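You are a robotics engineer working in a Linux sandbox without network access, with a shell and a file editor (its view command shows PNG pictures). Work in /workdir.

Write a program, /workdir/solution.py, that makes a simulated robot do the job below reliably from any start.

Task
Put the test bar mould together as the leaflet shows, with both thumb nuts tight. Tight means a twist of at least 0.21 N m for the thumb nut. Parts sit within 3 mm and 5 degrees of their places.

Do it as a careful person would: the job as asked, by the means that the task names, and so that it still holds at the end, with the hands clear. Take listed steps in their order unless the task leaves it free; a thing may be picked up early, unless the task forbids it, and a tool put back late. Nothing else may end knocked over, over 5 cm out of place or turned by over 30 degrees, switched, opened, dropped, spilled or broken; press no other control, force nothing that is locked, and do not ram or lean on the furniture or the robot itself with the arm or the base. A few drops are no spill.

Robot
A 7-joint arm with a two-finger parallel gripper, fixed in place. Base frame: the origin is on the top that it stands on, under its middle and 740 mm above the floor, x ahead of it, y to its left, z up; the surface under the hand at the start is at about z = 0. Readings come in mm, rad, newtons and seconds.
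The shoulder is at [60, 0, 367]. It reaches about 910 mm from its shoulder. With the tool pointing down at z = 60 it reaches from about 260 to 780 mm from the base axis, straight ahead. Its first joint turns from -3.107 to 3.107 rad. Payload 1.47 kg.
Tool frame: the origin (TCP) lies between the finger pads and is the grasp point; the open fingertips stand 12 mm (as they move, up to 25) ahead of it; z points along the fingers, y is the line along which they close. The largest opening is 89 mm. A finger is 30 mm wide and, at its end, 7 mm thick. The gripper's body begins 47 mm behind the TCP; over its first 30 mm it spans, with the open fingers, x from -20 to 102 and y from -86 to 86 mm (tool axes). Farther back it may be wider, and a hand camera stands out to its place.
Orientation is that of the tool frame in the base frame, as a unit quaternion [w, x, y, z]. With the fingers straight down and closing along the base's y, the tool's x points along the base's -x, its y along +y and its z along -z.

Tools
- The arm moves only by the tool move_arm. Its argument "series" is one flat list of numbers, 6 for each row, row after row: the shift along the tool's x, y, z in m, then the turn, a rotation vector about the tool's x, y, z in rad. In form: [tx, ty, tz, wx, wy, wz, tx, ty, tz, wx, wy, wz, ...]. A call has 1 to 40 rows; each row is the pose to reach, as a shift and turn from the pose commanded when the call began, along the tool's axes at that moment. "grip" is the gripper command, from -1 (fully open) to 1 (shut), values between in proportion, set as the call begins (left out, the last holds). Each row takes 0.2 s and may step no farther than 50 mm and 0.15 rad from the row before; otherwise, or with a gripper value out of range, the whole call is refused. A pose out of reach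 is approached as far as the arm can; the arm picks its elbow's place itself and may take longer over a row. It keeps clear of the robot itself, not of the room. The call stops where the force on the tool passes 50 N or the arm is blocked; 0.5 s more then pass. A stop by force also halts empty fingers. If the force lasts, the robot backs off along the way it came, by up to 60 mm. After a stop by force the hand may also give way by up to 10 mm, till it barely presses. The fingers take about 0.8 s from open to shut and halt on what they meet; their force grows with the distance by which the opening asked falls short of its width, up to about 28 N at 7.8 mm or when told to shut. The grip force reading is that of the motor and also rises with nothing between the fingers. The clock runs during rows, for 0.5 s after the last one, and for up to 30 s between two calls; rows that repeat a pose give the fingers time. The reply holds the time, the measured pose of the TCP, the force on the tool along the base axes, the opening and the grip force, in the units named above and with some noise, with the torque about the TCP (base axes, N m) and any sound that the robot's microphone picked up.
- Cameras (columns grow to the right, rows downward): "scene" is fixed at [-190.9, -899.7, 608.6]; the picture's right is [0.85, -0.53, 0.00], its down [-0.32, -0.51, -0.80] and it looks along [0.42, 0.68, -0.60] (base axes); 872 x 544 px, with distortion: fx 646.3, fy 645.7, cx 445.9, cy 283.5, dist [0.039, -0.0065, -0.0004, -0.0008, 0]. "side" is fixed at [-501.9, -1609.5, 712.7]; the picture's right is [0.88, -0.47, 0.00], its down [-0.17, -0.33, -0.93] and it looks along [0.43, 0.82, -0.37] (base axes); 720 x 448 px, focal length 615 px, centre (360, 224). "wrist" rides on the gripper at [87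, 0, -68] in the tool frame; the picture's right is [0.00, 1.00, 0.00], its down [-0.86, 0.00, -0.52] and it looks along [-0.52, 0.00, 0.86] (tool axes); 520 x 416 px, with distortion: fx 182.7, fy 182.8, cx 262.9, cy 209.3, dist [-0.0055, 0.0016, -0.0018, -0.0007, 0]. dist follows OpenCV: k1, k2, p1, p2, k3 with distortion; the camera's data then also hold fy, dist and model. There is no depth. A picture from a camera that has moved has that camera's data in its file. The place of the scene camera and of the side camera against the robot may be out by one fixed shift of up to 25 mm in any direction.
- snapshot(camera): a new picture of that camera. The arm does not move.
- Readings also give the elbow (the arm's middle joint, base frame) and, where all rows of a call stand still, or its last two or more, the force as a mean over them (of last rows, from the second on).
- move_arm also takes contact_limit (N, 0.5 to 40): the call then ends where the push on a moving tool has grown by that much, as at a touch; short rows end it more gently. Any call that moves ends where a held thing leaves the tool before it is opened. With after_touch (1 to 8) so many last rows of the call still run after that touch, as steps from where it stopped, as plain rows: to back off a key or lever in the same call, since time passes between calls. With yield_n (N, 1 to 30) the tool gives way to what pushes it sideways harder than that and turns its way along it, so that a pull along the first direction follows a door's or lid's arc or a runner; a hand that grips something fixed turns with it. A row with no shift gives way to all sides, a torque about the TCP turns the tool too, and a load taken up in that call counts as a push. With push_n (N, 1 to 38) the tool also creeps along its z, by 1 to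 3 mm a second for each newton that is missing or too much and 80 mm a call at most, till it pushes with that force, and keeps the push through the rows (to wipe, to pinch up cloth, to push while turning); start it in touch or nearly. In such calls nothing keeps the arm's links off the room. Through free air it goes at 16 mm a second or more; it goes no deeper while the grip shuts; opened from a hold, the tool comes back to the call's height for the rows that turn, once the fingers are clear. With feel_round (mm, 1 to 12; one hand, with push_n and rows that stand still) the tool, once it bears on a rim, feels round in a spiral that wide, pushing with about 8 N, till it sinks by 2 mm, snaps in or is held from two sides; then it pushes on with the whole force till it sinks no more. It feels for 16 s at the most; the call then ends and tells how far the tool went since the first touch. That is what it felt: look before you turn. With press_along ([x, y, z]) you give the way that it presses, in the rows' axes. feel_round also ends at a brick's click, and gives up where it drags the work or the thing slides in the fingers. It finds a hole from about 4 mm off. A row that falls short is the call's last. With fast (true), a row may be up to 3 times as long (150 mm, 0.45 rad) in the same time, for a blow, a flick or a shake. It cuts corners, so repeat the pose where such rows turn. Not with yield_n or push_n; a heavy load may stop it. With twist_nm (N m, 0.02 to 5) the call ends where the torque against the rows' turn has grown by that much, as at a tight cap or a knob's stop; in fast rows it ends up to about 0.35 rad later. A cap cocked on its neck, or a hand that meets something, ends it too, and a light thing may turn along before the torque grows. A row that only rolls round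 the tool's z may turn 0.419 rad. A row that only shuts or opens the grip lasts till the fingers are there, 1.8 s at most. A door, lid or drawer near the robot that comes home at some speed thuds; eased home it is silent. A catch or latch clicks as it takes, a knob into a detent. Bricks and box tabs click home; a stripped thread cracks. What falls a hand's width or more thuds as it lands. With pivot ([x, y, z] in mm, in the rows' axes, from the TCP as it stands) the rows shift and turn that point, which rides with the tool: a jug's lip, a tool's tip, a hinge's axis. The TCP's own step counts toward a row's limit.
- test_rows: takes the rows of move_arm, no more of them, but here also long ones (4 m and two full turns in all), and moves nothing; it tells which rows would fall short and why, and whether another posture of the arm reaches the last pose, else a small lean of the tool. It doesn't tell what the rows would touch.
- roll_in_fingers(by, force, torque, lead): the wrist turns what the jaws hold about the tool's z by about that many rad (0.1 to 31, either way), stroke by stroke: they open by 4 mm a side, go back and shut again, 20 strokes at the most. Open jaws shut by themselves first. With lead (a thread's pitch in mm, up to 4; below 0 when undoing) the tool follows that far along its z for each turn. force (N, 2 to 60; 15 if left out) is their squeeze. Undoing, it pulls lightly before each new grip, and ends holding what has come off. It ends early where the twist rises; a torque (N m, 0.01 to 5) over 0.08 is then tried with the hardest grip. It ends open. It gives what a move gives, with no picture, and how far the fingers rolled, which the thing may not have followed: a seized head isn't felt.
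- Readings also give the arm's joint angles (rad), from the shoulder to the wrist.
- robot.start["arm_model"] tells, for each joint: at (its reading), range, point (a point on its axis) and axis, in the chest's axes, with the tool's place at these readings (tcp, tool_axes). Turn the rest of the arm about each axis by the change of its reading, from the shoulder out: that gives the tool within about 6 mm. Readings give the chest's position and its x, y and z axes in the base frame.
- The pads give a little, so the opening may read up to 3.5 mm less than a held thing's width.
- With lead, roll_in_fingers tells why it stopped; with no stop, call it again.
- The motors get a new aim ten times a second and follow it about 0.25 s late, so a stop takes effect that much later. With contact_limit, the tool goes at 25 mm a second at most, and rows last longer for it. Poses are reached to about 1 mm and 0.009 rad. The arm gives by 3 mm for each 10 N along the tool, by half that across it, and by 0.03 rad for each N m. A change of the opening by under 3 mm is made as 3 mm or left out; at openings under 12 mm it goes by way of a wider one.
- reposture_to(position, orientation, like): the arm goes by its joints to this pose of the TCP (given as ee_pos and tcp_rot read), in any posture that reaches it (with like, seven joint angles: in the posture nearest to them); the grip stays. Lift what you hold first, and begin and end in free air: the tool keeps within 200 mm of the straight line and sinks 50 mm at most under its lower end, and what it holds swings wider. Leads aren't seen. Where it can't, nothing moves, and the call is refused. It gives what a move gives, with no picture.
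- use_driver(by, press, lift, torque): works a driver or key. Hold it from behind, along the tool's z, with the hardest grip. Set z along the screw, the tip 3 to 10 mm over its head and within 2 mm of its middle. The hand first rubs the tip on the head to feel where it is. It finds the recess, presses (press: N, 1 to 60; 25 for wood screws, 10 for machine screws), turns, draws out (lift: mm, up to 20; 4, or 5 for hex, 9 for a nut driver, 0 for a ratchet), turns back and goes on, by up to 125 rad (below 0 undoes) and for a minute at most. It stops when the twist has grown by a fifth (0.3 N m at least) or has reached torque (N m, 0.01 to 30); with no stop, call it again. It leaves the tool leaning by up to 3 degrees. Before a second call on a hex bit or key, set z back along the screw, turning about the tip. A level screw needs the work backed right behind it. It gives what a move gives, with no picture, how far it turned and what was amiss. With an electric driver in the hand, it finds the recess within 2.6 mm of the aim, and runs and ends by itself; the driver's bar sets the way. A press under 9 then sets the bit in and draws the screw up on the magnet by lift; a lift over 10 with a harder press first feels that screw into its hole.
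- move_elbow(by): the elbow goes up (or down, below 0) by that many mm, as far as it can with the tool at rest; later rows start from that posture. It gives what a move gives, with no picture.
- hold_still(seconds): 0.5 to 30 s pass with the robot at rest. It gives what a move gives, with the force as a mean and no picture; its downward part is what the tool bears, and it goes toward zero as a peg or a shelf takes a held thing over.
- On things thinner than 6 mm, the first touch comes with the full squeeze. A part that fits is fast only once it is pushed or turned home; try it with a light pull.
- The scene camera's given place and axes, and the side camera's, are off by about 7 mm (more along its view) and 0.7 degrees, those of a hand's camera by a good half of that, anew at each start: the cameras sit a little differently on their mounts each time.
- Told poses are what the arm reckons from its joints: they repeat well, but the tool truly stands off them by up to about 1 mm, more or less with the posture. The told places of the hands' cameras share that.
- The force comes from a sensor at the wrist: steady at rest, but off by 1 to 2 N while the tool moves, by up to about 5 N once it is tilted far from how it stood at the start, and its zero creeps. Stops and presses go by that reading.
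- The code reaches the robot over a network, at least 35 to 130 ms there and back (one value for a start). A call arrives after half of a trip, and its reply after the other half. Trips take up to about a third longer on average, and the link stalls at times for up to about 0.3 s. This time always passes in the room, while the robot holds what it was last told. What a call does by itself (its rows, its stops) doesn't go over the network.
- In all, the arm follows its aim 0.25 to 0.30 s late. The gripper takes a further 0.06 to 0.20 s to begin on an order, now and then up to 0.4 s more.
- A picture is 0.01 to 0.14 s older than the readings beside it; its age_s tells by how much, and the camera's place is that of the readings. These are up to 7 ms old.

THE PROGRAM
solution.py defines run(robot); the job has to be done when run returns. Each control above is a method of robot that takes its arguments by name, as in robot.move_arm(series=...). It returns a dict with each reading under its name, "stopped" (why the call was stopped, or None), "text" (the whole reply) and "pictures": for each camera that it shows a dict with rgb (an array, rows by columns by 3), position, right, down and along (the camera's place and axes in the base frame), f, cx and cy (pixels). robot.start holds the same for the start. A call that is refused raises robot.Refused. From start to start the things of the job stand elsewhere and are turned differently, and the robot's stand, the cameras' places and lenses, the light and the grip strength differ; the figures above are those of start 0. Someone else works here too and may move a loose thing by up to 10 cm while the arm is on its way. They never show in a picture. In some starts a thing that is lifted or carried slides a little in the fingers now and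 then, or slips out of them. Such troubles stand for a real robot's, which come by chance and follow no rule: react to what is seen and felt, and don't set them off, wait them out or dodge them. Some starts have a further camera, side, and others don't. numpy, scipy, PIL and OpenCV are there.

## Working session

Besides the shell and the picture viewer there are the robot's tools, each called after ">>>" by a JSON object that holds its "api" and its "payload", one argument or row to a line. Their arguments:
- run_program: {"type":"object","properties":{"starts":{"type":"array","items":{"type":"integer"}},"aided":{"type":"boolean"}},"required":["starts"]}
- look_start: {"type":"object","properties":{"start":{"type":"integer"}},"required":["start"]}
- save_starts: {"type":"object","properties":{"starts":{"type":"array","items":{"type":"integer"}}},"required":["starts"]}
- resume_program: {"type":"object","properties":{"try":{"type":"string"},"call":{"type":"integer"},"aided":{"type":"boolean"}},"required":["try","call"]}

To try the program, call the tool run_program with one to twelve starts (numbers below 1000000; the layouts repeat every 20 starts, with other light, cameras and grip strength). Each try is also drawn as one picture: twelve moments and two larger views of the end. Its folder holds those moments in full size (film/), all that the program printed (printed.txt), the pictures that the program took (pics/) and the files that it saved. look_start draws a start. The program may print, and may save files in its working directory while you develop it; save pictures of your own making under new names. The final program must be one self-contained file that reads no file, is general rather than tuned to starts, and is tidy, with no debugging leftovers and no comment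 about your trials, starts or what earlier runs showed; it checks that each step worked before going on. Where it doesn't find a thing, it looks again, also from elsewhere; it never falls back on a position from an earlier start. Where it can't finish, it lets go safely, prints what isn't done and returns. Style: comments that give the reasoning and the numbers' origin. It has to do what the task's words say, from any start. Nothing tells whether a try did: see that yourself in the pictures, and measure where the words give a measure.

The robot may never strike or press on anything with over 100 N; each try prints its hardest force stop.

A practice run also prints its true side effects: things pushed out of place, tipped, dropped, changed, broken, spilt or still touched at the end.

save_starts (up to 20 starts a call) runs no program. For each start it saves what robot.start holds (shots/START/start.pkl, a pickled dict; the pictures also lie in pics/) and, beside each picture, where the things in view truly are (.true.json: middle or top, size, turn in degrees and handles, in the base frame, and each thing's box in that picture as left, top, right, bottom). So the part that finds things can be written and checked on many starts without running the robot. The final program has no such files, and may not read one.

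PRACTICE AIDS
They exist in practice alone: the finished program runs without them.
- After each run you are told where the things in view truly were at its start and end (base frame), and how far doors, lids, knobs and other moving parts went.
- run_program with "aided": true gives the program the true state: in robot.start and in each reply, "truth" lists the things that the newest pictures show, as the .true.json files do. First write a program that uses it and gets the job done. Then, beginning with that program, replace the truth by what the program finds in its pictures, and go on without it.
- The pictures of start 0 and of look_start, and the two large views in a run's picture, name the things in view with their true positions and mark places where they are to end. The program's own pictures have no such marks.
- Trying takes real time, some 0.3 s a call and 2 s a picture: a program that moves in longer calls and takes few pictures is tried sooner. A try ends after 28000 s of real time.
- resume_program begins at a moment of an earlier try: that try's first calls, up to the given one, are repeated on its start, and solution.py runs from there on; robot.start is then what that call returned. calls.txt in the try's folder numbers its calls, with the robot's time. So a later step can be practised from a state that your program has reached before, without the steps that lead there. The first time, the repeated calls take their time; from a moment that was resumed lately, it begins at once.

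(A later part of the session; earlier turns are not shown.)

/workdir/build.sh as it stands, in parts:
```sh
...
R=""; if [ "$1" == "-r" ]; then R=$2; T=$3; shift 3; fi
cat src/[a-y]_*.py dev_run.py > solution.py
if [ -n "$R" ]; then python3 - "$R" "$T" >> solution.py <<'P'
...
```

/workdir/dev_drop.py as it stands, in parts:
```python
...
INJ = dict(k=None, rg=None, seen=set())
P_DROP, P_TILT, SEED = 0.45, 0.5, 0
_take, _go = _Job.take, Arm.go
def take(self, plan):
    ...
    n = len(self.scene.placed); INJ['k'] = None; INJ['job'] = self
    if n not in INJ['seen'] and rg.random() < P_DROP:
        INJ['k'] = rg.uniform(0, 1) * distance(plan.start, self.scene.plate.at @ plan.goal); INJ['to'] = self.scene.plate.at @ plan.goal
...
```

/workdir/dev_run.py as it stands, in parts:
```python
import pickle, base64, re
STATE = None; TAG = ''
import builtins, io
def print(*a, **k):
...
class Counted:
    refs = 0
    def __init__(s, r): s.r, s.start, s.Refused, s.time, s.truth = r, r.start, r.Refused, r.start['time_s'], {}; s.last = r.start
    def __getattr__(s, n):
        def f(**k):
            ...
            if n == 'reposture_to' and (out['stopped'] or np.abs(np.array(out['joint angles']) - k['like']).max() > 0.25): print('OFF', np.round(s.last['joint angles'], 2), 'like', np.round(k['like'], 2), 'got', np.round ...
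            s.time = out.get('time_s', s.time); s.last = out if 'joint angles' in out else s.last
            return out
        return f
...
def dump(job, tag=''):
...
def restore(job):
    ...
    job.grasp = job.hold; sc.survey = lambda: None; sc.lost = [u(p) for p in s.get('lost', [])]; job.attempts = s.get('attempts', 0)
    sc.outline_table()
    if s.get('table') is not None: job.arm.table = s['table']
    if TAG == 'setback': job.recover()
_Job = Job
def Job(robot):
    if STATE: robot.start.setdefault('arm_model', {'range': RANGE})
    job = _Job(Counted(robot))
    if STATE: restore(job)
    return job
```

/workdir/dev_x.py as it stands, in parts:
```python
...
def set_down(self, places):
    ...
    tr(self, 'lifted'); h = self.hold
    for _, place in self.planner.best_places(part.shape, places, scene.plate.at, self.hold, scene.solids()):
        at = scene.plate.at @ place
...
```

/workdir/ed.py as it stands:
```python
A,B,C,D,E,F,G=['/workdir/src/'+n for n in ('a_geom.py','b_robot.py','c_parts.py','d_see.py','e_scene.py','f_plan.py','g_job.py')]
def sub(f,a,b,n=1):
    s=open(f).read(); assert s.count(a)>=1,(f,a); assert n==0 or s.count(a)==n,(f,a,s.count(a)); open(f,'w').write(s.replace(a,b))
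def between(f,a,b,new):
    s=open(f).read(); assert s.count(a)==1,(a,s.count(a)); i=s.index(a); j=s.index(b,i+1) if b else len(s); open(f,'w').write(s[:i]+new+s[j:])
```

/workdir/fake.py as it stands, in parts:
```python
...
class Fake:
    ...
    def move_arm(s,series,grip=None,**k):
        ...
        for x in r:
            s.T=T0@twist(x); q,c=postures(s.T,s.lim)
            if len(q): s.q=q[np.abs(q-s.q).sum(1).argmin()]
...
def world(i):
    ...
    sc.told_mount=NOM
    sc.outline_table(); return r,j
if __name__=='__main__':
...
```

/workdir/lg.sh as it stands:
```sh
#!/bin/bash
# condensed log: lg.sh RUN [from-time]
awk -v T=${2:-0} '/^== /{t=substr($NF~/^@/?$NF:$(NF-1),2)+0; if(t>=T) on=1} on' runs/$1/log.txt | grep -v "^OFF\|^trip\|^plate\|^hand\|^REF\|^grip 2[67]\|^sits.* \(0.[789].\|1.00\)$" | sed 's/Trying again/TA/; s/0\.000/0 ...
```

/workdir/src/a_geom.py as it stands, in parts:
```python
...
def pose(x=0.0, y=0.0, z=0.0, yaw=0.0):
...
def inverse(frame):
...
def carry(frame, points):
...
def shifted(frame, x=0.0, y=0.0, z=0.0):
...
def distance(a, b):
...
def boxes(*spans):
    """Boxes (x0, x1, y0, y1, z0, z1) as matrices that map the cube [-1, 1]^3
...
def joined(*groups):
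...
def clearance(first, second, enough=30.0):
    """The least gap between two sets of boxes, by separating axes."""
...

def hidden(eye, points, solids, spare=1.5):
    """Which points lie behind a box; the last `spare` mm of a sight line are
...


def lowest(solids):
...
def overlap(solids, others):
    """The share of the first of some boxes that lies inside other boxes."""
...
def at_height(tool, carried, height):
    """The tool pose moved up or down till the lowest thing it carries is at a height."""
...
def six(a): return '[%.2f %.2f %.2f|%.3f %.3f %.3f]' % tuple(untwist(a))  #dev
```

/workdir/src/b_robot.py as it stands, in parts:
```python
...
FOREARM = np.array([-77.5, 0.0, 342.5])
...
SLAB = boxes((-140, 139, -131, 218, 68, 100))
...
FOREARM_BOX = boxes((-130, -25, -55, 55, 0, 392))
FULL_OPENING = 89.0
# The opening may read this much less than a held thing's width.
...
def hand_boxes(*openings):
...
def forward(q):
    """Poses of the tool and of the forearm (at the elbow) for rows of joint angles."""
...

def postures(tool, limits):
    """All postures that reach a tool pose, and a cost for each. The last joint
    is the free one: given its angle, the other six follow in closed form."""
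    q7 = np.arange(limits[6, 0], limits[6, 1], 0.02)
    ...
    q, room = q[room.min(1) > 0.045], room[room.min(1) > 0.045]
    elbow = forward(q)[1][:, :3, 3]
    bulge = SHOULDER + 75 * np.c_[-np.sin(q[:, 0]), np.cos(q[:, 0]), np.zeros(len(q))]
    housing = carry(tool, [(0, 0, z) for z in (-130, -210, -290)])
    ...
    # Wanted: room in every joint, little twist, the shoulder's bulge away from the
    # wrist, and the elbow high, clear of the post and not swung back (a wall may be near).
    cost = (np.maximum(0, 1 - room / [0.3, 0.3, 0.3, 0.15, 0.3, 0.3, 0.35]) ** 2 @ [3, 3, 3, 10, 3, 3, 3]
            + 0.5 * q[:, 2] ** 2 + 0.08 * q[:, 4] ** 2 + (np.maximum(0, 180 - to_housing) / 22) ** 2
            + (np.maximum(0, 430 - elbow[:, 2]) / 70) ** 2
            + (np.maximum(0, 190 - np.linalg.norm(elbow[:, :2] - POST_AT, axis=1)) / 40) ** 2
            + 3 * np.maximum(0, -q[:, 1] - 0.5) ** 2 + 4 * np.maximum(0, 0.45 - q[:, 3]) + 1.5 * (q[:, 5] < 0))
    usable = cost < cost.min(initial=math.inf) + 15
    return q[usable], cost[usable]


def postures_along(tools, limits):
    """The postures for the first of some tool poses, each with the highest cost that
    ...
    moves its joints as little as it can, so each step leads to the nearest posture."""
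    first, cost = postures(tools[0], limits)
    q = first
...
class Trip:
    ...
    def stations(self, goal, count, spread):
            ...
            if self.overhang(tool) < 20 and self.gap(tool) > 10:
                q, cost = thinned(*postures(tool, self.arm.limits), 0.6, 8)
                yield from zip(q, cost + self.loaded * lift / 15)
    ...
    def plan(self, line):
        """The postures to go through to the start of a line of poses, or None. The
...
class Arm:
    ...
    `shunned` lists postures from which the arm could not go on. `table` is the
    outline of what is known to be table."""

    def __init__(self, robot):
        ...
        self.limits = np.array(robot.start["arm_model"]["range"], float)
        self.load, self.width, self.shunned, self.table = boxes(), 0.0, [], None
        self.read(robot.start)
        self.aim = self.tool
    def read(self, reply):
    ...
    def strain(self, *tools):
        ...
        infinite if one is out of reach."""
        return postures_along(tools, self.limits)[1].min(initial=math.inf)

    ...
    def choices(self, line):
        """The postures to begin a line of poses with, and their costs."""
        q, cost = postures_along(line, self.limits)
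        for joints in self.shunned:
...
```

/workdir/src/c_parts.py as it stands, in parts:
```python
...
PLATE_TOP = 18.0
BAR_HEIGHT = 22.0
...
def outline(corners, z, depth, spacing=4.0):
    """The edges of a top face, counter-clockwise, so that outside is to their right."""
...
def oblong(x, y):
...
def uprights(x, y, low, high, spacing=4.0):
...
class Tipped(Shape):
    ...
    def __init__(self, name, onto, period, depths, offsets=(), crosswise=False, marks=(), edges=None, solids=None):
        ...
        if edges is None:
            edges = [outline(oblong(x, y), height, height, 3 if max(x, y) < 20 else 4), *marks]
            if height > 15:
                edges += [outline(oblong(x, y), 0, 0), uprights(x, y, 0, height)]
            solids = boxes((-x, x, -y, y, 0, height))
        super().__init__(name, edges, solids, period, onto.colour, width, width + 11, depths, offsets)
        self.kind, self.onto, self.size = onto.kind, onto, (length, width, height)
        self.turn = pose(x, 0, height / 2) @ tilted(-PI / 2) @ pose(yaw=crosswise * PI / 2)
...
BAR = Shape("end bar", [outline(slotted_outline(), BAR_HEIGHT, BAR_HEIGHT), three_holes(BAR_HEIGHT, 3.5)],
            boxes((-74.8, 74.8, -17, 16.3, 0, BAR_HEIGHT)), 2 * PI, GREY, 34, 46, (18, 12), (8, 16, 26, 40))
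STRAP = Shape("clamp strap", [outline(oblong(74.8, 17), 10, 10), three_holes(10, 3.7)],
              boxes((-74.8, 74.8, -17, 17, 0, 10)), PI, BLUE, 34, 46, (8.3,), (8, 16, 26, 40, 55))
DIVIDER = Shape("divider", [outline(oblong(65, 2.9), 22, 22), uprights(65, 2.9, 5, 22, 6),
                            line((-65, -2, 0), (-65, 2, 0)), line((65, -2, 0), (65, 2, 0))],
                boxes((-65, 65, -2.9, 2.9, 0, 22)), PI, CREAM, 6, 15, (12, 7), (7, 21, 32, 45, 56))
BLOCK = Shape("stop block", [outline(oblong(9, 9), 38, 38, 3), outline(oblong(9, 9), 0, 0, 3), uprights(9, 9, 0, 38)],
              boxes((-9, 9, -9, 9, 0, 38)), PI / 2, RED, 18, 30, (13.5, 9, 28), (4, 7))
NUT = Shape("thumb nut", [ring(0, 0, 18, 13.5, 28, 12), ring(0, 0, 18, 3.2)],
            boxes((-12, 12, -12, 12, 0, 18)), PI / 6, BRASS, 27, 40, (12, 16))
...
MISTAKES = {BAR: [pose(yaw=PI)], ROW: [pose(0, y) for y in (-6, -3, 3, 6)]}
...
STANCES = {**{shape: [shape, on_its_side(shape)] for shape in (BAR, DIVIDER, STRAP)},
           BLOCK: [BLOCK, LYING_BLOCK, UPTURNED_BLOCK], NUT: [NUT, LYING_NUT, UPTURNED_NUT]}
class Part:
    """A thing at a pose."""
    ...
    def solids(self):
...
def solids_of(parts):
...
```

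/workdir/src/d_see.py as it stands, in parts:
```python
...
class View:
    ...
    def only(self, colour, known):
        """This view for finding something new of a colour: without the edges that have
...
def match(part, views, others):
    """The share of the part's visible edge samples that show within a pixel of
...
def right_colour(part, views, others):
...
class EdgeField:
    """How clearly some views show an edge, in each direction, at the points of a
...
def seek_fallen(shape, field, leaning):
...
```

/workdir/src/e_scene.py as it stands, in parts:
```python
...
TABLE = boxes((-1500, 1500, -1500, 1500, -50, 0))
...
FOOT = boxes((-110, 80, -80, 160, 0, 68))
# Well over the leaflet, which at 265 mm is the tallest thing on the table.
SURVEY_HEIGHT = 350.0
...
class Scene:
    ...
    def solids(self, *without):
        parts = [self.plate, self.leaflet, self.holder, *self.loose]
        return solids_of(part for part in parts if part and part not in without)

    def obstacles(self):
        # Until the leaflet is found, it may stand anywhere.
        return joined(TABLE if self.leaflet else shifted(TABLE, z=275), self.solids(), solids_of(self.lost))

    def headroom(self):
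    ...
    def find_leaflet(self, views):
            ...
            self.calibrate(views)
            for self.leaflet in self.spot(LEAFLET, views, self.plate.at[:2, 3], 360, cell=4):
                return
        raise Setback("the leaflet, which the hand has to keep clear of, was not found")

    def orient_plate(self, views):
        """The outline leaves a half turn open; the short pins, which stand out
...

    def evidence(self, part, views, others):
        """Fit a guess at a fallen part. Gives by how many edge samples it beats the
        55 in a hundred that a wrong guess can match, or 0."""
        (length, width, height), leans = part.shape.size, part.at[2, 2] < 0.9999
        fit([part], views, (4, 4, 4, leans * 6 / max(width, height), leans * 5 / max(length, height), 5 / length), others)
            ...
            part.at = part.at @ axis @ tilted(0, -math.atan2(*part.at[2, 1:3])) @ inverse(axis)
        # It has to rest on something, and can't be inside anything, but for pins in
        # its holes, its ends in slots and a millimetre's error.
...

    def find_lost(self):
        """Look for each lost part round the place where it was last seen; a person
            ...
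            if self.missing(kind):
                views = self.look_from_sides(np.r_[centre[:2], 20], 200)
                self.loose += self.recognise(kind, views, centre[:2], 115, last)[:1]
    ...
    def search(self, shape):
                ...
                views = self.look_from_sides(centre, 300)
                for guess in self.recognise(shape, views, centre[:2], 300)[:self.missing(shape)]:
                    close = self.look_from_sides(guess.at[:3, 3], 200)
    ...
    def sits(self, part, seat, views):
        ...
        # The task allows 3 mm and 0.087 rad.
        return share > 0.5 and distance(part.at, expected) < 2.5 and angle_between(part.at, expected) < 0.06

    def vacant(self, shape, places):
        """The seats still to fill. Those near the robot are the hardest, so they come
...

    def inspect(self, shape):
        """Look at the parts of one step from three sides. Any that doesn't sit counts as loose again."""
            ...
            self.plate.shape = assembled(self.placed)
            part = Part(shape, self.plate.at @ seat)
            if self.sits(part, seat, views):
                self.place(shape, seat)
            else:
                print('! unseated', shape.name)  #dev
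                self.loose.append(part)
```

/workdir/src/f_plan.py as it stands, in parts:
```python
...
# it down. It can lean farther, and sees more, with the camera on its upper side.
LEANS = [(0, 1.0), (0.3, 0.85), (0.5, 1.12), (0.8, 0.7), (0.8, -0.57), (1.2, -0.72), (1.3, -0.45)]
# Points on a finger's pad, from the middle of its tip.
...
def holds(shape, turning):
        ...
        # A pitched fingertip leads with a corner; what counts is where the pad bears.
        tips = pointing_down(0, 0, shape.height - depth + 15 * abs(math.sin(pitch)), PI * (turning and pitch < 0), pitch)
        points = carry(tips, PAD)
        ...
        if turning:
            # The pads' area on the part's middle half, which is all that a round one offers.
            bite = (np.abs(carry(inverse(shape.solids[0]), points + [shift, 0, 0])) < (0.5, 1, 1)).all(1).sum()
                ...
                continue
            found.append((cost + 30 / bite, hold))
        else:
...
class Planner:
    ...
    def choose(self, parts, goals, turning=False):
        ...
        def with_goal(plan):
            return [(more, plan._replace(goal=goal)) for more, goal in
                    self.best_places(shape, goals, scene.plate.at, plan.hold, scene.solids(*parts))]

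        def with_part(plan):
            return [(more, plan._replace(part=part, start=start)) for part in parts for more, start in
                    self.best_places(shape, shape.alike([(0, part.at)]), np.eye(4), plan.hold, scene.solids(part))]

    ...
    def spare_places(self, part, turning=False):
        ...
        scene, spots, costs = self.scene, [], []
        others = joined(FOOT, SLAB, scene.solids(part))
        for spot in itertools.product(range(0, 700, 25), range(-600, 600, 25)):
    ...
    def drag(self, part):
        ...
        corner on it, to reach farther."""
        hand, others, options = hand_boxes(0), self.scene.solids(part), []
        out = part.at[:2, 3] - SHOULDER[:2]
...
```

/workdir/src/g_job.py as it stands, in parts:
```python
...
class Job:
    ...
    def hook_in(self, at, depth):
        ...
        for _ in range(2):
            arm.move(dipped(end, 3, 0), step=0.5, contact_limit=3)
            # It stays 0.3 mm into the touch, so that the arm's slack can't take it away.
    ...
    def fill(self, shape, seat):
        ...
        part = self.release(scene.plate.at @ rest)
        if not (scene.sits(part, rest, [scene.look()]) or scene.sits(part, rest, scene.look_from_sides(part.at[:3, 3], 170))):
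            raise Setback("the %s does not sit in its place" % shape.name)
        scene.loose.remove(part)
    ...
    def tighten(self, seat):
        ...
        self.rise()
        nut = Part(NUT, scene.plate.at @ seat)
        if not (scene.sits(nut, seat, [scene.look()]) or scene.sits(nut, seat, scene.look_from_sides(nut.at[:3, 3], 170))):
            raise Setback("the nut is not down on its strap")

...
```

View /workdir/runs/032_start9/pics/000_side.png

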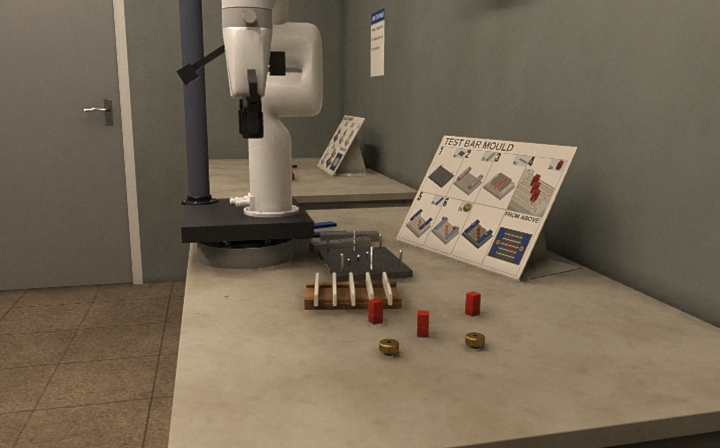

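```bash
cd /workdir && cat > /tmp/e3.py <<'E'
exec(open('ed.py').read())
sub(A,'''def hidden(eye''','''def distances(points, solids):
    """How far each of an array of points is from the nearest of some boxes."""
    sizes = np.linalg.norm(solids[:, :3, :3], axis=1)
    local = np.einsum('bij,...bi->...bj', solids[:, :3, :3], points[..., None, :] - solids[:, :3, 3]) / sizes
    return np.linalg.norm(np.maximum(0, np.abs(local) - sizes), axis=-1).min(-1)


def hidden(eye''')
sub(B,'''def postures(tool, limits):
    """All postures that reach a tool pose, and a cost for each. The last joint
    is the free one: given its angle, the other six follow in closed form."""''','''def postures(tool, limits, fixtures):
    """All postures that reach a tool pose with the forearm clear of some fixtures, and a cost
    for each. The last joint is the free one: given its angle, the other six follow in closed form."""''')
sub(B,'''    elbow = forward(q)[1][:, :3, 3]
''','''    forearms = forward(q)[1]
    elbow = forearms[:, :3, 3]
    to_fixtures = distances(elbow[:, None] + FOREARM_AXIS @ forearms[:, :3, :3].transpose(0, 2, 1), fixtures).min(1)
''')
sub(B,'''    # wrist, and the elbow high, clear of the post and not swung back (a wall may be near).''','''    # wrist, room for the forearm (60 mm thick round its axis, 100 at its motors), and
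    # the elbow high, clear of the post and not swung back (a wall may be near).''')
sub(B,'''            + (np.maximum(0, 430 - elbow[:, 2]) / 70) ** 2
''','''            + (np.maximum(0, 120 - to_fixtures) / 18) ** 2 + (np.maximum(0, 430 - elbow[:, 2]) / 70) ** 2
''')
sub(B,"    usable = cost < cost.min(initial=math.inf) + 15","    usable = (cost < cost.min(initial=math.inf) + 15) & (to_fixtures > 60)")
sub(B,'''FULL_OPENING = 89.0''','''FOREARM_AXIS = np.linspace(FOREARM * [1, 0, 0.25], FOREARM, 4)
FULL_OPENING = 89.0''')
sub(B,'def postures_along(tools, limits):','def postures_along(tools, limits, fixtures):')
sub(B,'postures(tools[0], limits)','postures(tools[0], limits, fixtures)')
sub(B,'postures(tool, limits)\n','postures(tool, limits, fixtures)\n')
sub(B,'postures(tool, self.arm.limits)','postures(tool, self.arm.limits, self.arm.fixtures)')
sub(B,'postures_along(tools, self.limits)','postures_along(tools, self.limits, self.fixtures)')
sub(B,'postures_along(line, self.limits)','postures_along(line, self.limits, self.fixtures)')
sub(B,'''    outline of what is known to be table."""''','''    outline of what is known to be table, `fixtures` the boxes that the forearm may meet."""''')
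sub(B,'''        self.load, self.width, self.shunned, self.table = boxes(), 0.0, [], None
''','''        self.load, self.width, self.shunned, self.table, self.fixtures = boxes(), 0.0, [], None, SLAB
''')
sub(E,'''# Well over the leaflet''','''# A wall may stand right behind the leaflet's foot (in its frame).
WALL = boxes((-1000, 1000, 200, 300, 0, 1000))
# Well over the leaflet''')
sub(E,'''        return solids_of(part for part in parts if part and part not in without)
''','''        return solids_of(part for part in parts if part and part not in without)

    def around(self, *parts):
        """What the hand must not touch when it handles some parts."""
        return joined(self.solids(*parts), self.leaflet.at @ WALL)
''')
sub(E,'''        return joined(TABLE if self.leaflet else shifted(TABLE, z=275), self.solids(), solids_of(self.lost))''','''        return joined(TABLE, self.around(), solids_of(self.lost)) if self.leaflet else shifted(TABLE, z=275)''')
sub(E,'''self.plate.at[:2, 3], 360, cell=4):
''','''self.plate.at[:2, 3], 360, cell=4):
                self.note_fixtures()
''')
sub(E,'''    def orient_plate''','''    def note_fixtures(self):
        # The forearm stays over the mould's height everywhere.
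        self.arm.fixtures = joined(SLAB, shifted(TABLE, z=PLATE_TOP + BAR_HEIGHT), self.leaflet.solids, self.leaflet.at @ WALL)

    def orient_plate''')
sub('dev_run.py','    sc.outline_table()\n','    sc.outline_table(); sc.note_fixtures()\n')
sub('fake.py','sc.outline_table();','sc.outline_table(); sc.note_fixtures();')
sub('fake.py','postures(s.T,s.lim)','postures(s.T,s.lim,SLAB)')
sub(F,'scene.solids(*parts))]','scene.around(*parts))]')
sub(F,'plan.hold, scene.solids(part))]','plan.hold, scene.around(part))]')
sub(F,'others = joined(FOOT, SLAB, scene.solids(part))','others = joined(FOOT, SLAB, scene.around(part))')
sub(F,'hand_boxes(0), self.scene.solids(part), []','hand_boxes(0), self.scene.around(part), []')
sub(G,'self.hold, scene.solids()):','self.hold, scene.around()):')
# flat-tip grip
sub(F,'''LEANS = [(0, 1.0), (0.3, 0.85), (0.5, 1.12), (0.8, 0.7), (0.8, -0.57), (1.2, -0.72), (1.3, -0.45)]''','''LEANS = [(0, 1.0), (0.3, 0.85), (0.5, 1.12), (0.8, 0.7), (0.8, -0.57), (1.2, -0.72), (1.3, -0.45), (1.5, -0.1), (1.5, 0)]''')
sub(F,'PI * (turning and pitch < 0)','PI * (turning and pitch <= 0)')
between(F,'            # The pads\' area on','            found.append((cost + 30','''            # The pads' area on the part; a nut offers only its middle half. The longer
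            # the part, the more it takes to keep it from swinging.
            flat = (0.5 if shape.kind is NUT else 1, 1, 1)
            bite = (np.abs(carry(inverse(shape.solids[0]), points + [shift, 0, 0])) < flat).all(1).sum()
            if bite < 0.65 * shape.size[0] or clearance(hold @ behind_pads, shape.solids) < 2:
                continue
''')
sub(C,'''            edges = [outline(oblong(x, y), height, height, 3 if max(x, y) < 20 else 4), *marks]
            if height > 15:
                edges += [outline(oblong(x, y), 0, 0), uprights(x, y, 0, height)]''','''            # The edges are slightly rounded, and so show 0.2 mm farther in.
            corners = oblong(x - 0.2, y - 0.2)
            edges = [outline(corners, height, height, 3 if max(x, y) < 20 else 4), *marks]
            if height > 15:
                edges += [outline(corners, 0, 0), uprights(x - 0.2, y - 0.2, 0, height)]''')
between(E,'    def evidence(','        (length, width','''    def evidence(self, part, views, others):
        """Fit a guess at a fallen part. Gives by how many edge samples it beats the
        55 in a hundred that a wrong guess can match, and whether it can be there at all."""
''')
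between(E,'        # It has to rest on something','    def find_lost','''        solid, (share, count) = joined(TABLE, FOOT, others), match(part, views, others)
        # It can't be inside anything, but for pins in its holes, its ends in slots and a millimetre's error.
        if overlap(part.solids, solid) > 0.25 or not right_colour(part, views, others):
            return -math.inf, False
        # Two more free angles always match a little better.
        return count * (share - 0.55 - 0.04 * leans), clearance(part.solids, solid) < 3 and lowest(part.solids) > -3

    def recognise(self, kind, views, centre, radius, expected=None):
        """The parts of a kind that some views may show round a place, in any stance,
        best first. Round an `expected` one, they may also lean and lie higher up."""
        others = joined(SLAB, self.solids())
        views = [view.only(kind.colour, others) for view in views]
        field = EdgeField(views, centre, radius, kind.radius + 25, np.arange(0, 100 if expected else 40, 3.0), others, 3)

        def rate(guesses, trust=1.0):
            return sorted(((trust * merit, rests, part) for part in guesses
                           for merit, rests in [self.evidence(part, views, others)]), key=lambda entry: -entry[0])

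        def near(part):
            return [Part(part.shape, shifted(part.at @ pose(yaw=turn / part.shape.radius), x, y, z))
                    for x, y, z, turn in self.random.normal(0, (2.5, 2.5, 1.5, 2), (8, 4))]

        rated = rate(Part(shape, at @ mistake) for shape in STANCES[kind] for at in seek_fallen(shape, field, bool(expected))
                     for mistake in [pose(), *MISTAKES.get(shape, [])])
        # A fit can end on a neighbouring edge, so the best guesses are tried again from close by.
        rated += rate(guess for _, _, part in rated[:4] for guess in near(part))
        if expected:
            # It is believed over a near tie, such as between a lying block's two ends.
            rated += rate(near(expected), 1.25)
        rated = sorted(((merit, part) for merit, rests, part in rated if rests and merit > 12), key=lambda pair: -pair[0])
        print('recognise', kind.name, np.round(centre), len(views), [('%.0f' % m, p.shape.name[-7:], '%.2f' % match(p, views, others)[0], six(p.at)) for m, p in rated[:1] + [r for r in rated if r[1].shape is not rated[0][1].shape or distance(r[1].at, rated[0][1].at) > 6][:1]])  #dev
        for _, part in rated:
            if lowest(part.solids) < 3:
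                part.at = at_height(part.at, part.shape.solids, 0)
        return [part for _, part in rated]

''')
sub(E,"np.r_[centre[:2], 20], 200)","np.r_[centre[:2], 15 + last.shape.height / 2], 200)")
sub(E,'''                for guess in self.recognise(shape, views, centre[:2], 300)[:self.missing(shape)]:''','''                for guess in self.recognise(shape, views, centre[:2], 300)[:1]:''')
# second opinion
between(E,'    def vacant','    def inspect','''    def seated(self, part, seat, views):
        """As sits(), but a second look from close by has the last word against a part."""
        return self.sits(part, seat, views) or self.sits(part, seat, self.look_from_sides((self.plate.at @ seat)[:3, 3], 170))

    def vacant(self, shape, places):
        """The seats still to fill. Those near the robot are the hardest, so they come
        first and get the choice of parts."""
        return sorted((seat for seat in places if not any(kind is shape and distance(at, seat) < 1 for kind, at in self.placed)),
                      key=lambda seat: (self.plate.at @ seat)[0, 3])

''')
sub(E,'distance(part.at, expected) < 2.5','distance(part.at, expected) < 2.9')
between(E,'            part = Part(shape, self.plate.at @ seat)\n            if self.sits','                print(\'! unseated','''            self.loose.append(Part(shape, self.plate.at @ seat))
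            if self.seated(self.loose[-1], seat, views):
                self.loose.pop()
                self.place(shape, seat)
            else:
''')
sub(E,'''                print('! unseated', shape.name)  #dev
                self.loose.append(part)''','''                print('! unseated', shape.name)  #dev
                self.lose(self.loose[-1])''')
sub(G,'''        if not (scene.sits(part, rest, [scene.look()]) or scene.sits(part, rest, scene.look_from_sides(part.at[:3, 3], 170))):
''','''        if not scene.seated(part, rest, [scene.look()]):
''')
sub(G,'''        nut = Part(NUT, scene.plate.at @ seat)
        if not (scene.sits(nut, seat, [scene.look()]) or scene.sits(nut, seat, scene.look_from_sides(nut.at[:3, 3], 170))):
''','''        if not scene.seated(Part(NUT, scene.plate.at @ seat), seat, [scene.look()]):
''')
sub(G,'dipped(end, 3, 0), step=0.5','dipped(end, 4.5, 0), step=0.5')
E
python3 /tmp/e3.py; export OMP_NUM_THREADS=1; time (python3 t33.py 032_start9 032_start15 > o1.txt 2>&1 & python3 t33.py 032_start16 > o2.txt 2>&1; wait); cat o1.txt o2.txt | grep -v was | sed 's/0\.000/0/g' | cut -c1-200
```

```text
recognise end bar [298.  11.] 3 [('121', 'end bar', '0.94', '[295.28 -23.24 0.38|-0.015 0.003 0.073]')]
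recognise end bar [252. -24.] 3 [('181', 'end bar', '0.97', '[268.05 40.03 0.43|0 -0 3.120]')]
recognise divider [ 231. -167.] 3 [('54', 'divider', '0.95', '[231.88 -162.40 29.89|-0.185 0.122 1.570]'), ('43', 'ts side', '0.95', '[228.05 -159.21 40.79|-0.593 -0.294 1.575]')]
recognise divider [ 258. -165.] 3 [('42', 'ts side', '0.94', '[244.12 -163.36 30.44|-0.153 0.162 1.826]')]
recognise divider [ 228. -330.] 3 [('74', 'ts side', '1.00', '[285.93 -341.75 -0.44|-0 -0 1.922]'), ('17', 'ts side', '0.69', '[286.51 -348.63 7.23|0.407 0.583 1.854]')]
recognise divider [ 203. -170.] 3 [('56', 'divider', '0.93', '[203.38 -163.23 29.97|-0.193 0.114 1.565]'), ('43', 'ts side', '0.96', '[199.60 -154.19 39.54|-0.613 -0.310 1.571]')]
recognise divider [ 300. -210.] 3 [('85', 'ts side', '0.98', '[381.14 -168.73 -0.42|0 -0 1.845]')]
recognise end bar [261. 162.] 3 [('114', 'end bar', '0.91', '[264.37 158.72 15.46|-0.558 0.052 0.169]')]
recognise end bar [255.  92.] 3 [('173', 'end bar', '0.99', '[254.99 96.04 18.40|-0 -0 -3.132]'), ('31', 'end bar', '0.63', '[228.65 95.90 18.20|-0 -0 -3.134]')]
recognise divider [ 254. -122.] 3 [('74', 'ts side', '1.00', '[218.48 -130.73 19.02|-0 -0 1.741]'), ('46', 'ts side', '0.91', '[217.31 -123.91 18.90|0.019 -0.017 -1.401]')]
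recognise divider [ 305. -107.] 3 [('44', 'ts side', '0.99', '[220.55 -159.46 18.96|-0 0 1.819]'), ('15', 'divider', '0.84', '[418.48 -21.56 29.84|-0.275 0.688 -0.987]')]
recognise divider [290.  48.] 3 [('41', 'ts side', '0.96', '[301.67 44.33 29.53|-0.155 0.130 1.560]'), ('34', 'divider', '0.98', '[290.21 44.80 34.00|1.115 1.317 1.041]')]
real	1m23.838s
user	2m24.788s
sys	0m0.622s
```

```bash
cd /workdir && cat > /tmp/e4.py <<'E'
exec(open('ed.py').read())
sub(E,'        55 in a hundred that','        65 in a hundred that')
sub(E,'''        return count * (share - 0.55 - 0.04 * leans), clearance(part.solids, solid) < 3 and lowest(part.solids) > -3''','''        return (count * (share - 0.65 - 0.04 * leans),
                clearance(part.solids, solid) < 3 and lowest(part.solids) > -3 and part.at[2, 2] > 0.6)''')
sub(E,'rests and merit > 12','rests and merit > 10')
sub(E,'and whether it can be there at all.','and whether it rests on something.')
E
python3 /tmp/e4.py; export OMP_NUM_THREADS=1; time (timeout 560 python3 t27.py 1 > o1.txt 2>&1 & timeout 560 python3 fake.py 0 1 2 4 5 8 13 19 > o2.txt 2>&1; wait); cat o1.txt o2.txt | cut -c1-260
```

```text
end bar on its side 209 297
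end bar on end 17 33
divider on its side 45 297
divider on end 19 33
clamp strap on its side 208 297
clamp strap on end 21 33
lying stop block 135 330
upturned stop block 27 33
thumb nut on its rim 54 132
upturned thumb nut 17 22
end bar on its side 5 (401.6,-249.1,0.0|-68.9)  T4.2(p1.00,n8,5s) T0.2(p1.00,n8,1s)
end bar on its side 4 (314.8,8.3,0.0|114.3)  T2.3(p0.85,n11,22s) T0.5(p1.00,n8,1s)
end bar on its side 17 (131.6,299.1,0.0|169.0)  T1.5(p0.85,n8,4s) T0.6(p1.00,n8,1s)
divider on its side 9 (324.8,-365.7,0.0|174.8)  T4.8(p-0.10,n8,6s) T1.1(p1.00,n8,2s)
divider on its side 18 (299.1,-82.1,0.0|-5.1)  T5.8(p-0.10,n7,7s) T3.4(p1.00,n8,4s)
divider on its side 2 (192.4,245.9,0.0|36.0)  T3.8(p-0.10,n7,2s) T1.3(p1.00,n8,1s)
clamp strap on its sid 2 (315.1,226.9,0.0|66.4)  T0.6(p1.00,n8,2s) T0.5(p1.00,n8,1s)
clamp strap on its sid 14 (238.6,269.0,0.0|-60.3)  T1.2(p1.00,n8,7s) T0.5(p1.00,n8,1s)
clamp strap on its sid 4 (187.7,-479.4,0.0|-109.5)  T1.0(p0.85,n8,4s) T0.6(p1.00,n8,1s)
lying stop block 12 (135.8,-422.1,0.0|89.2)  T1.8(p-0.57,n8,4s)
lying stop block 12 (302.2,-109.8,0.0|10.8)  T5.3(p-0.57,n11,5s)
lying stop block 10 (248.8,-505.5,0.0|-139.6)  T5.1(p-0.57,n16,9s)
upturned stop block 14 (190.8,-193.5,0.0|-36.2)  T2.0(p1.00,n14,3s) T0.4(p1.00,n8,1s)
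upturned stop block 2 (168.5,349.6,0.0|-13.1)  T1.9(p1.00,n8,5s) T1.2(p1.00,n8,2s)
upturned stop block 12 (340.6,-217.7,0.0|-67.3)  T3.8(p1.00,n9,6s) T1.1(p1.00,n8,3s)
thumb nut on its rim 7 (156.0,365.1,0.0|54.5)  T2.4(p-0.45,n9,1s)
thumb nut on its rim 18 (261.9,18.2,0.0|14.4)  R2.3(p-0.15,n4,4s) T1.1(p1.00,n8,2s)
thumb nut on its rim 13 (151.5,-210.3,0.0|-152.8)  T2.8(p1.00,n8,7s)
upturned thumb nut 0 (164.4,-372.2,0.0|64.7)  T2.2(p1.00,n7,3s) T1.7(p1.00,n8,2s)
upturned thumb nut 8 (209.4,232.1,0.0|-20.2)  T1.4(p1.00,n8,3s) T0.5(p1.00,n8,1s)
upturned thumb nut 5 (244.3,-295.7,0.0|-44.5)  T1.2(p1.00,n8,3s) T0.5(p1.00,n8,1s)
0 37 bar1:26/0s bar5:48/1s div0:28/0s div1:15/0s div2:14/0s div2:14/0s div1:34/0s blo1:15/0s blo2:27/0s blo2:36/0s str2:27/0s str2:111/0s nut0:28/0s s-1.8/2.8 nut0:19/0s s-1.7/2.8
1 52 bar1:27/0s bar0:15/0s div9:27/0s div2:19/0s div3:25/0s div2:17/0s div3:36/0s blo2:211/0s blo2:18/0s blo4:38/0s str3:110/0s str2:19/0s nut1:212/0s s1.3/2.8 nut0:212/1s s-1.8/2.8
2 62 bar1:26/0s bar1:29/1s div11:113/0s div4:38/0s div4:16/0s div2:15/0s div2:17/0s blo3:29/0s blo3:17/0s blo3:19/0s str3:18/0s str2:110/0s nut1:111/0s s1.3/2.8 nut0:112/0s s-0.2/2.8
4 52 bar1:16/0s bar4:39/0s div1:35/1s div2:15/0s div2:15/0s div2:15/0s div1:15/0s blo1:17/0s blo2:17/0s blo2:16/0s str2:19/0s str6:112/0s nut0:211/0s s-1.8/2.8 nut1:210/0s s1.3/2.8
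5 28 bar2:25/0s bar6:26/0s div0:36/0s div1:15/0s div2:15/0s div2:25/0s div1:25/0s blo1:110/0s blo2:26/0s blo2:29/0s str2:27/0s str NOPLAN nut0:112/0s s-1.8/2.8 nut0:19/0s s-1.8/2.8
8 38 bar1:16/0s bar2:24/0s div0:35/0s div1:25/0s div2:15/0s div2:14/0s div1:24/0s blo1:17/0s blo2:27/0s blo2:25/0s str2:211/0s str2:16/0s nut0:19/0s s-1.8/2.8 nut1:28/0s s-1.8/2.8
13 49 bar1:14/0s bar2:19/0s div0:24/0s div1:14/0s div2:14/0s div2:15/0s div1:14/0s blo1:17/0s blo2:16/0s blo3:27/0s str2:49/0s str4:29/0s nut0:37/0s s-1.8/2.8 nut2:210/0s s-1.8/2.8
19 44 bar0:15/0s bar3:26/0s div0:25/0s div2:15/0s div2:26/0s div1:26/0s div1:16/0s blo1:17/0s blo2:25/0s blo3:210/0s str NOPLAN str NOPLAN nut0:211/0s s-1.8/2.8 nut0:110/0s s-1.8/2.8
real	6m2.323s
user	8m14.250s
sys	0m0.701s
```

```bash
cd /workdir && python3 - <<'E'
exec(open('ed.py').read())
sub('dev_drop.py','P_DROP, P_TILT, SEED = 0.45, 0.5, 0','P_DROP, P_TILT, SEED = {BAR: 0.15, DIVIDER: 0.25, BLOCK: 0.5, STRAP: 0.5, NUT: 0.6}, 0.4, 0')
sub('dev_drop.py','rg.random() < P_DROP:','rg.random() < P_DROP[plan.part.shape.kind]:')
sub('dev_run.py',"            s.time = out.get('time_s', s.time)","            if n == 'snapshot': s.truths = (s.truths + [out.get('truth', [])])[-3:]\n            s.time = out.get('time_s', s.time)")
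sub('dev_run.py',"    refs = 0\n","    refs = 0; truths = []\n")
open('dev_run.py','a').write('''_recognise = Scene.recognise
def recognise(self, kind, views, centre, radius, expected=None):
    R = _recognise(self, kind, views, centre, radius, expected); job = JOB[0]; dump(job, 'rec')
    pickle.dump((kind.name, len(views), centre, radius, expected and (expected.shape.name, expected.at), job.robot.truths), open('rec_%.1f.pkl' % job.robot.time, 'wb'))
    T = {tuple(t['centre']): t for T in job.robot.truths for t in T if kind.name.split()[-1] in t['name']}
    known = [carry(p.at, [0, 0, kind.height / 2]) for p in self.loose] + [carry(self.plate.at @ a, [0, 0, kind.height / 2]) for k, a in self.placed]
    print('  true', [(list(map(int, c)), int(t['yaw']), t.get('tilt')) for c, t in T.items() if min([np.linalg.norm(k - c) for k in known], default=99) > 5], 'found', R and R[0].solids[0][:3, 3].round())
    return R
Scene.recognise = recognise
''')
sub('dev_run.py','    job = _Job(Counted(robot))\n','    job = _Job(Counted(robot)); JOB.append(job)\n')
sub('dev_run.py',"STATE = None; TAG = ''","STATE = None; TAG = ''; JOB = []")
sub('lg.sh','^OFF\\|','^OFF\\|^== rec\\|^spot\\|^confirm \\(0.[89]\\|1\\)\\|')
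E
./build.sh dev_drop.py
```

```text
2166 solution.py
```

>>> {"api": "run_program", "payload": {
  "starts": [29,32,35,36],
  "aided": true
}}

```text
start 29: the program ran to its end; ended at 836 s after 563 calls; force stops 0; side effects: mould stop2 is still touched; picture: runs/034_start29/film.png
truly, at the start (base frame, mm): slotted end bar middle [225.0, 16.0, 11.0], turned -78.0 degrees; clamp strap middle [201.0, 165.0, 5.0], turned -92.0 degrees; slotted end bar middle [267.0, 99.0, 11.0], turned -95.0 degrees; clamp strap middle [195.0, 273.0, 5.0], turned -72.0 degrees; divider strip middle [105.0, -347.0, 23.0], turned -101.0 degrees; divider strip middle [137.0, -353.0, 23.0], turned -101.0 degrees; divider strip middle [168.0, -359.0, 23.0], turned -101.0 degrees; divider strip middle [200.0, -365.0, 23.0], turned -101.0 degrees; divider strip middle [231.0, -371.0, 23.0], turned -101.0 degrees; stop block middle [238.0, -547.0, 19.0], turned -109.0 degrees; stop block middle [181.0, -476.0, 19.0], turned -77.0 degrees; stop block middle [352.0, -477.0, 19.0], turned -70.0 degrees; thumb nut middle [167.0, -603.0, 9.0], turned -61.0 degrees; thumb nut middle [298.0, -608.0, 9.0], turned -89.0 degrees; divider holder middle [168.0, -359.0, 10.0], turned -101.0 degrees; mould base plate middle [240.0, -150.0, 33.0], turned -90.0 degrees
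truly, at the end (base frame, mm): slotted end bar middle [240.0, -72.0, 29.0], turned 90.0 degrees; clamp strap middle [201.0, 165.0, 5.0], turned -92.0 degrees; slotted end bar middle [241.0, -228.0, 29.0], turned -90.0 degrees; clamp strap middle [195.0, 273.0, 5.0], turned -72.0 degrees; divider strip middle [188.0, -151.0, 29.0], turned -90.0 degrees; divider strip middle [215.0, -151.0, 29.0], turned -90.0 degrees; divider strip middle [241.0, -150.0, 29.0], turned -90.0 degrees; divider strip middle [266.0, -149.0, 29.0], turned -90.0 degrees; divider strip middle [292.0, -151.0, 29.0], turned 90.0 degrees; stop block middle [375.0, -376.0, 19.0], turned -45.0 degrees; stop block middle [399.0, 197.0, 19.0], turned 45.0 degrees; stop block middle [399.0, -249.0, 92.0], turned 0.0 degrees; thumb nut middle [167.0, -603.0, 9.0], turned -61.0 degrees; thumb nut middle [298.0, -608.0, 9.0], turned -89.0 degrees; leaflet middle [542.0, -96.0, 133.0], turned -71.0 degrees; mould base plate middle [240.0, -150.0, 33.0], turned -90.0 degrees
Not done: the stop blocks, clamp straps, thumb nuts (it went wrong twelve times).

start 32: the program ran to its end; ended at 1130 s after 773 calls; force stops 0; side effects: mould nut1 is still touched; picture: runs/034_start32/film.png
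truly, at the start (base frame, mm): slotted end bar middle [307.0, -80.0, 11.0], turned -80.0 degrees; clamp strap middle [228.0, 64.0, 5.0], turned -91.0 degrees; slotted end bar middle [267.0, 12.0, 11.0], turned -89.0 degrees; clamp strap middle [228.0, 156.0, 5.0], turned -113.0 degrees; divider strip middle [281.0, -464.0, 23.0], turned -89.0 degrees; divider strip middle [313.0, -464.0, 23.0], turned -89.0 degrees; divider strip middle [345.0, -463.0, 23.0], turned -89.0 degrees; divider strip middle [377.0, -463.0, 23.0], turned -89.0 degrees; divider strip middle [409.0, -462.0, 23.0], turned -89.0 degrees; stop block middle [75.0, -561.0, 19.0], turned -87.0 degrees; stop block middle [219.0, -478.0, 19.0], turned -116.0 degrees; stop block middle [206.0, -620.0, 19.0], turned -107.0 degrees; thumb nut middle [91.0, -696.0, 9.0], turned -118.0 degrees; thumb nut middle [334.0, -681.0, 9.0], turned -104.0 degrees; mould base plate middle [240.0, -250.0, 33.0], turned -90.0 degrees; leaflet middle [579.0, -328.0, 133.0], turned -94.0 degrees
truly, at the end (base frame, mm): slotted end bar middle [240.0, -173.0, 29.0], turned 90.0 degrees; clamp strap middle [240.0, -327.0, 45.0], turned -90.0 degrees; slotted end bar middle [240.0, -328.0, 29.0], turned -90.0 degrees; clamp strap middle [241.0, -173.0, 45.0], turned -90.0 degrees; divider strip middle [240.0, -251.0, 29.0], turned -90.0 degrees; divider strip middle [214.0, -251.0, 29.0], turned -90.0 degrees; divider strip middle [266.0, -251.0, 29.0], turned 90.0 degrees; divider strip middle [188.0, -251.0, 29.0], turned -90.0 degrees; divider strip middle [292.0, -251.0, 29.0], turned -90.0 degrees; stop block middle [201.0, -291.0, 37.0], turned 90.0 degrees; stop block middle [226.0, -266.0, 37.0], turned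 90.0 degrees; stop block middle [254.0, -241.0, 37.0], turned 90.0 degrees; thumb nut middle [275.0, -750.0, 9.0], turned 106.0 degrees; thumb nut middle [333.0, -547.0, 98.0], turned 180.0 degrees; divider holder middle [345.0, -462.0, 10.0], turned -89.0 degrees; leaflet middle [579.0, -328.0, 133.0], turned -94.0 degrees
! slip? move_arm 302.4 [ 298. -388.  126.] [ 298. -388.  126.] 20.0 ['heard: thud']
! slip? move_arm 685.6 [ 225. -426.  144.] [ 225. -426.  144.] 31.7 ['heard: thud']
! slip? move_arm 1082.0 [ 334. -679.   32.] [ 334. -679.  156.] 0.0 ['heard: thud']
Not done: the thumb nuts (it went wrong twelve times).

start 35: the program ran to its end; ended at 756 s after 551 calls; force stops 0; side effects: mould stop2 is still touched; picture: runs/034_start35/film.png
truly, at the start (base frame, mm): slotted end bar middle [289.0, 28.0, 11.0], turned -86.0 degrees; clamp strap middle [211.0, 178.0, 5.0], turned -94.0 degrees; slotted end bar middle [264.0, 99.0, 11.0], turned -78.0 degrees; clamp strap middle [177.0, 266.0, 5.0], turned -105.0 degrees; divider strip middle [301.0, -404.0, 23.0], turned -58.0 degrees; divider strip middle [328.0, -387.0, 23.0], turned -58.0 degrees; divider strip middle [355.0, -370.0, 23.0], turned -58.0 degrees; divider strip middle [382.0, -352.0, 23.0], turned -58.0 degrees; divider strip middle [409.0, -335.0, 23.0], turned -58.0 degrees; stop block middle [158.0, -504.0, 19.0], turned -115.0 degrees; stop block middle [231.0, -529.0, 19.0], turned -95.0 degrees; stop block middle [202.0, -470.0, 19.0], turned -110.0 degrees; thumb nut middle [189.0, -566.0, 9.0], turned -103.0 degrees; thumb nut middle [297.0, -606.0, 9.0], turned -53.0 degrees; leaflet middle [589.0, -107.0, 133.0], turned -90.0 degrees; mould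 base plate middle [240.0, -150.0, 33.0], turned -90.0 degrees
truly, at the end (base frame, mm): slotted end bar middle [240.0, -228.0, 29.0], turned -90.0 degrees; clamp strap middle [211.0, 178.0, 5.0], turned -94.0 degrees; slotted end bar middle [240.0, -72.0, 29.0], turned 90.0 degrees; clamp strap middle [177.0, 266.0, 5.0], turned -105.0 degrees; divider strip middle [240.0, -151.0, 29.0], turned -90.0 degrees; divider strip middle [188.0, -150.0, 29.0], turned -90.0 degrees; divider strip middle [266.0, -149.0, 29.0], turned 90.0 degrees; divider strip middle [214.0, -151.0, 29.0], turned -90.0 degrees; divider strip middle [292.0, -151.0, 29.0], turned 90.0 degrees; stop block middle [227.0, -166.0, 37.0], turned -90.0 degrees; stop block middle [200.0, -191.0, 37.0], turned -90.0 degrees; stop block middle [148.0, -425.0, 93.0], turned -60.0 degrees; thumb nut middle [189.0, -566.0, 9.0], turned -103.0 degrees; thumb nut middle [297.0, -606.0, 9.0], turned -53.0 degrees; divider holder middle [355.0, -370.0, 10.0], turned -58.0 degrees; mould base plate middle [240.0, -150.0, 33.0], turned -90.0 degrees
! slip? move_arm 587.1 [ 220. -421.  156.] [ 220. -421.  156.] 32.3 ['heard: thud']
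Not done: the stop blocks, clamp straps, thumb nuts (it went wrong twelve times).

start 36: the program ran to its end; ended at 2081 s after 1334 calls; force stops 0; side effects: none; picture: runs/034_start36/film.png
truly, at the start (base frame, mm): slotted end bar middle [186.0, 210.0, 11.0], turned -100.0 degrees; clamp strap middle [244.0, 368.0, 5.0], turned -84.0 degrees; slotted end bar middle [173.0, 302.0, 11.0], turned -87.0 degrees; clamp strap middle [125.0, 461.0, 5.0], turned -80.0 degrees; divider strip middle [208.0, -174.0, 23.0], turned -80.0 degrees; divider strip middle [239.0, -168.0, 23.0], turned -80.0 degrees; divider strip middle [271.0, -163.0, 23.0], turned -80.0 degrees; divider strip middle [302.0, -157.0, 23.0], turned -80.0 degrees; divider strip middle [334.0, -151.0, 23.0], turned -80.0 degrees; stop block middle [75.0, -310.0, 19.0], turned -69.0 degrees; stop block middle [302.0, -260.0, 19.0], turned -110.0 degrees; stop block middle [196.0, -326.0, 19.0], turned -114.0 degrees; thumb nut middle [139.0, -250.0, 9.0], turned -84.0 degrees; thumb nut middle [143.0, -376.0, 9.0], turned -71.0 degrees; mould base plate middle [240.0, 50.0, 33.0], turned -90.0 degrees; leaflet middle [571.0, -70.0, 133.0], turned -98.0 degrees
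truly, at the end (base frame, mm): slotted end bar middle [239.0, -27.0, 29.0], turned -90.0 degrees; clamp strap middle [239.0, -27.0, 45.0], turned -90.0 degrees; slotted end bar middle [239.0, 128.0, 29.0], turned 90.0 degrees; clamp strap middle [240.0, 127.0, 45.0], turned -90.0 degrees; divider strip middle [266.0, 51.0, 29.0], turned 90.0 degrees; divider strip middle [214.0, 50.0, 29.0], turned 90.0 degrees; divider strip middle [240.0, 50.0, 29.0], turned 90.0 degrees; divider strip middle [291.0, 50.0, 29.0], turned 90.0 degrees; divider strip middle [188.0, 51.0, 29.0], turned 90.0 degrees; stop block middle [201.0, 10.0, 37.0], turned 0.0 degrees; stop block middle [227.0, 35.0, 37.0], turned -91.0 degrees; stop block middle [253.0, 60.0, 37.0], turned -90.0 degrees; thumb nut middle [240.0, -27.0, 59.0], turned -82.0 degrees; thumb nut middle [240.0, 127.0, 59.0], turned -3.0 degrees; mould base plate middle [240.0, 50.0, 33.0], turned -90.0 degrees; divider holder middle [270.0, -163.0, 10.0], turned -80.0 degrees
! slip? move_arm 131.6 [188. 209.  32.] [188. 235. 103.] 0.0 []
! slip? move_arm 521.7 [363. 284.  29.] [364. 284.  29.] 0.0 []
! slip? move_arm 714.6 [447. 197.  28.] [447. 196. 112.] 0.0 []
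Done.
```

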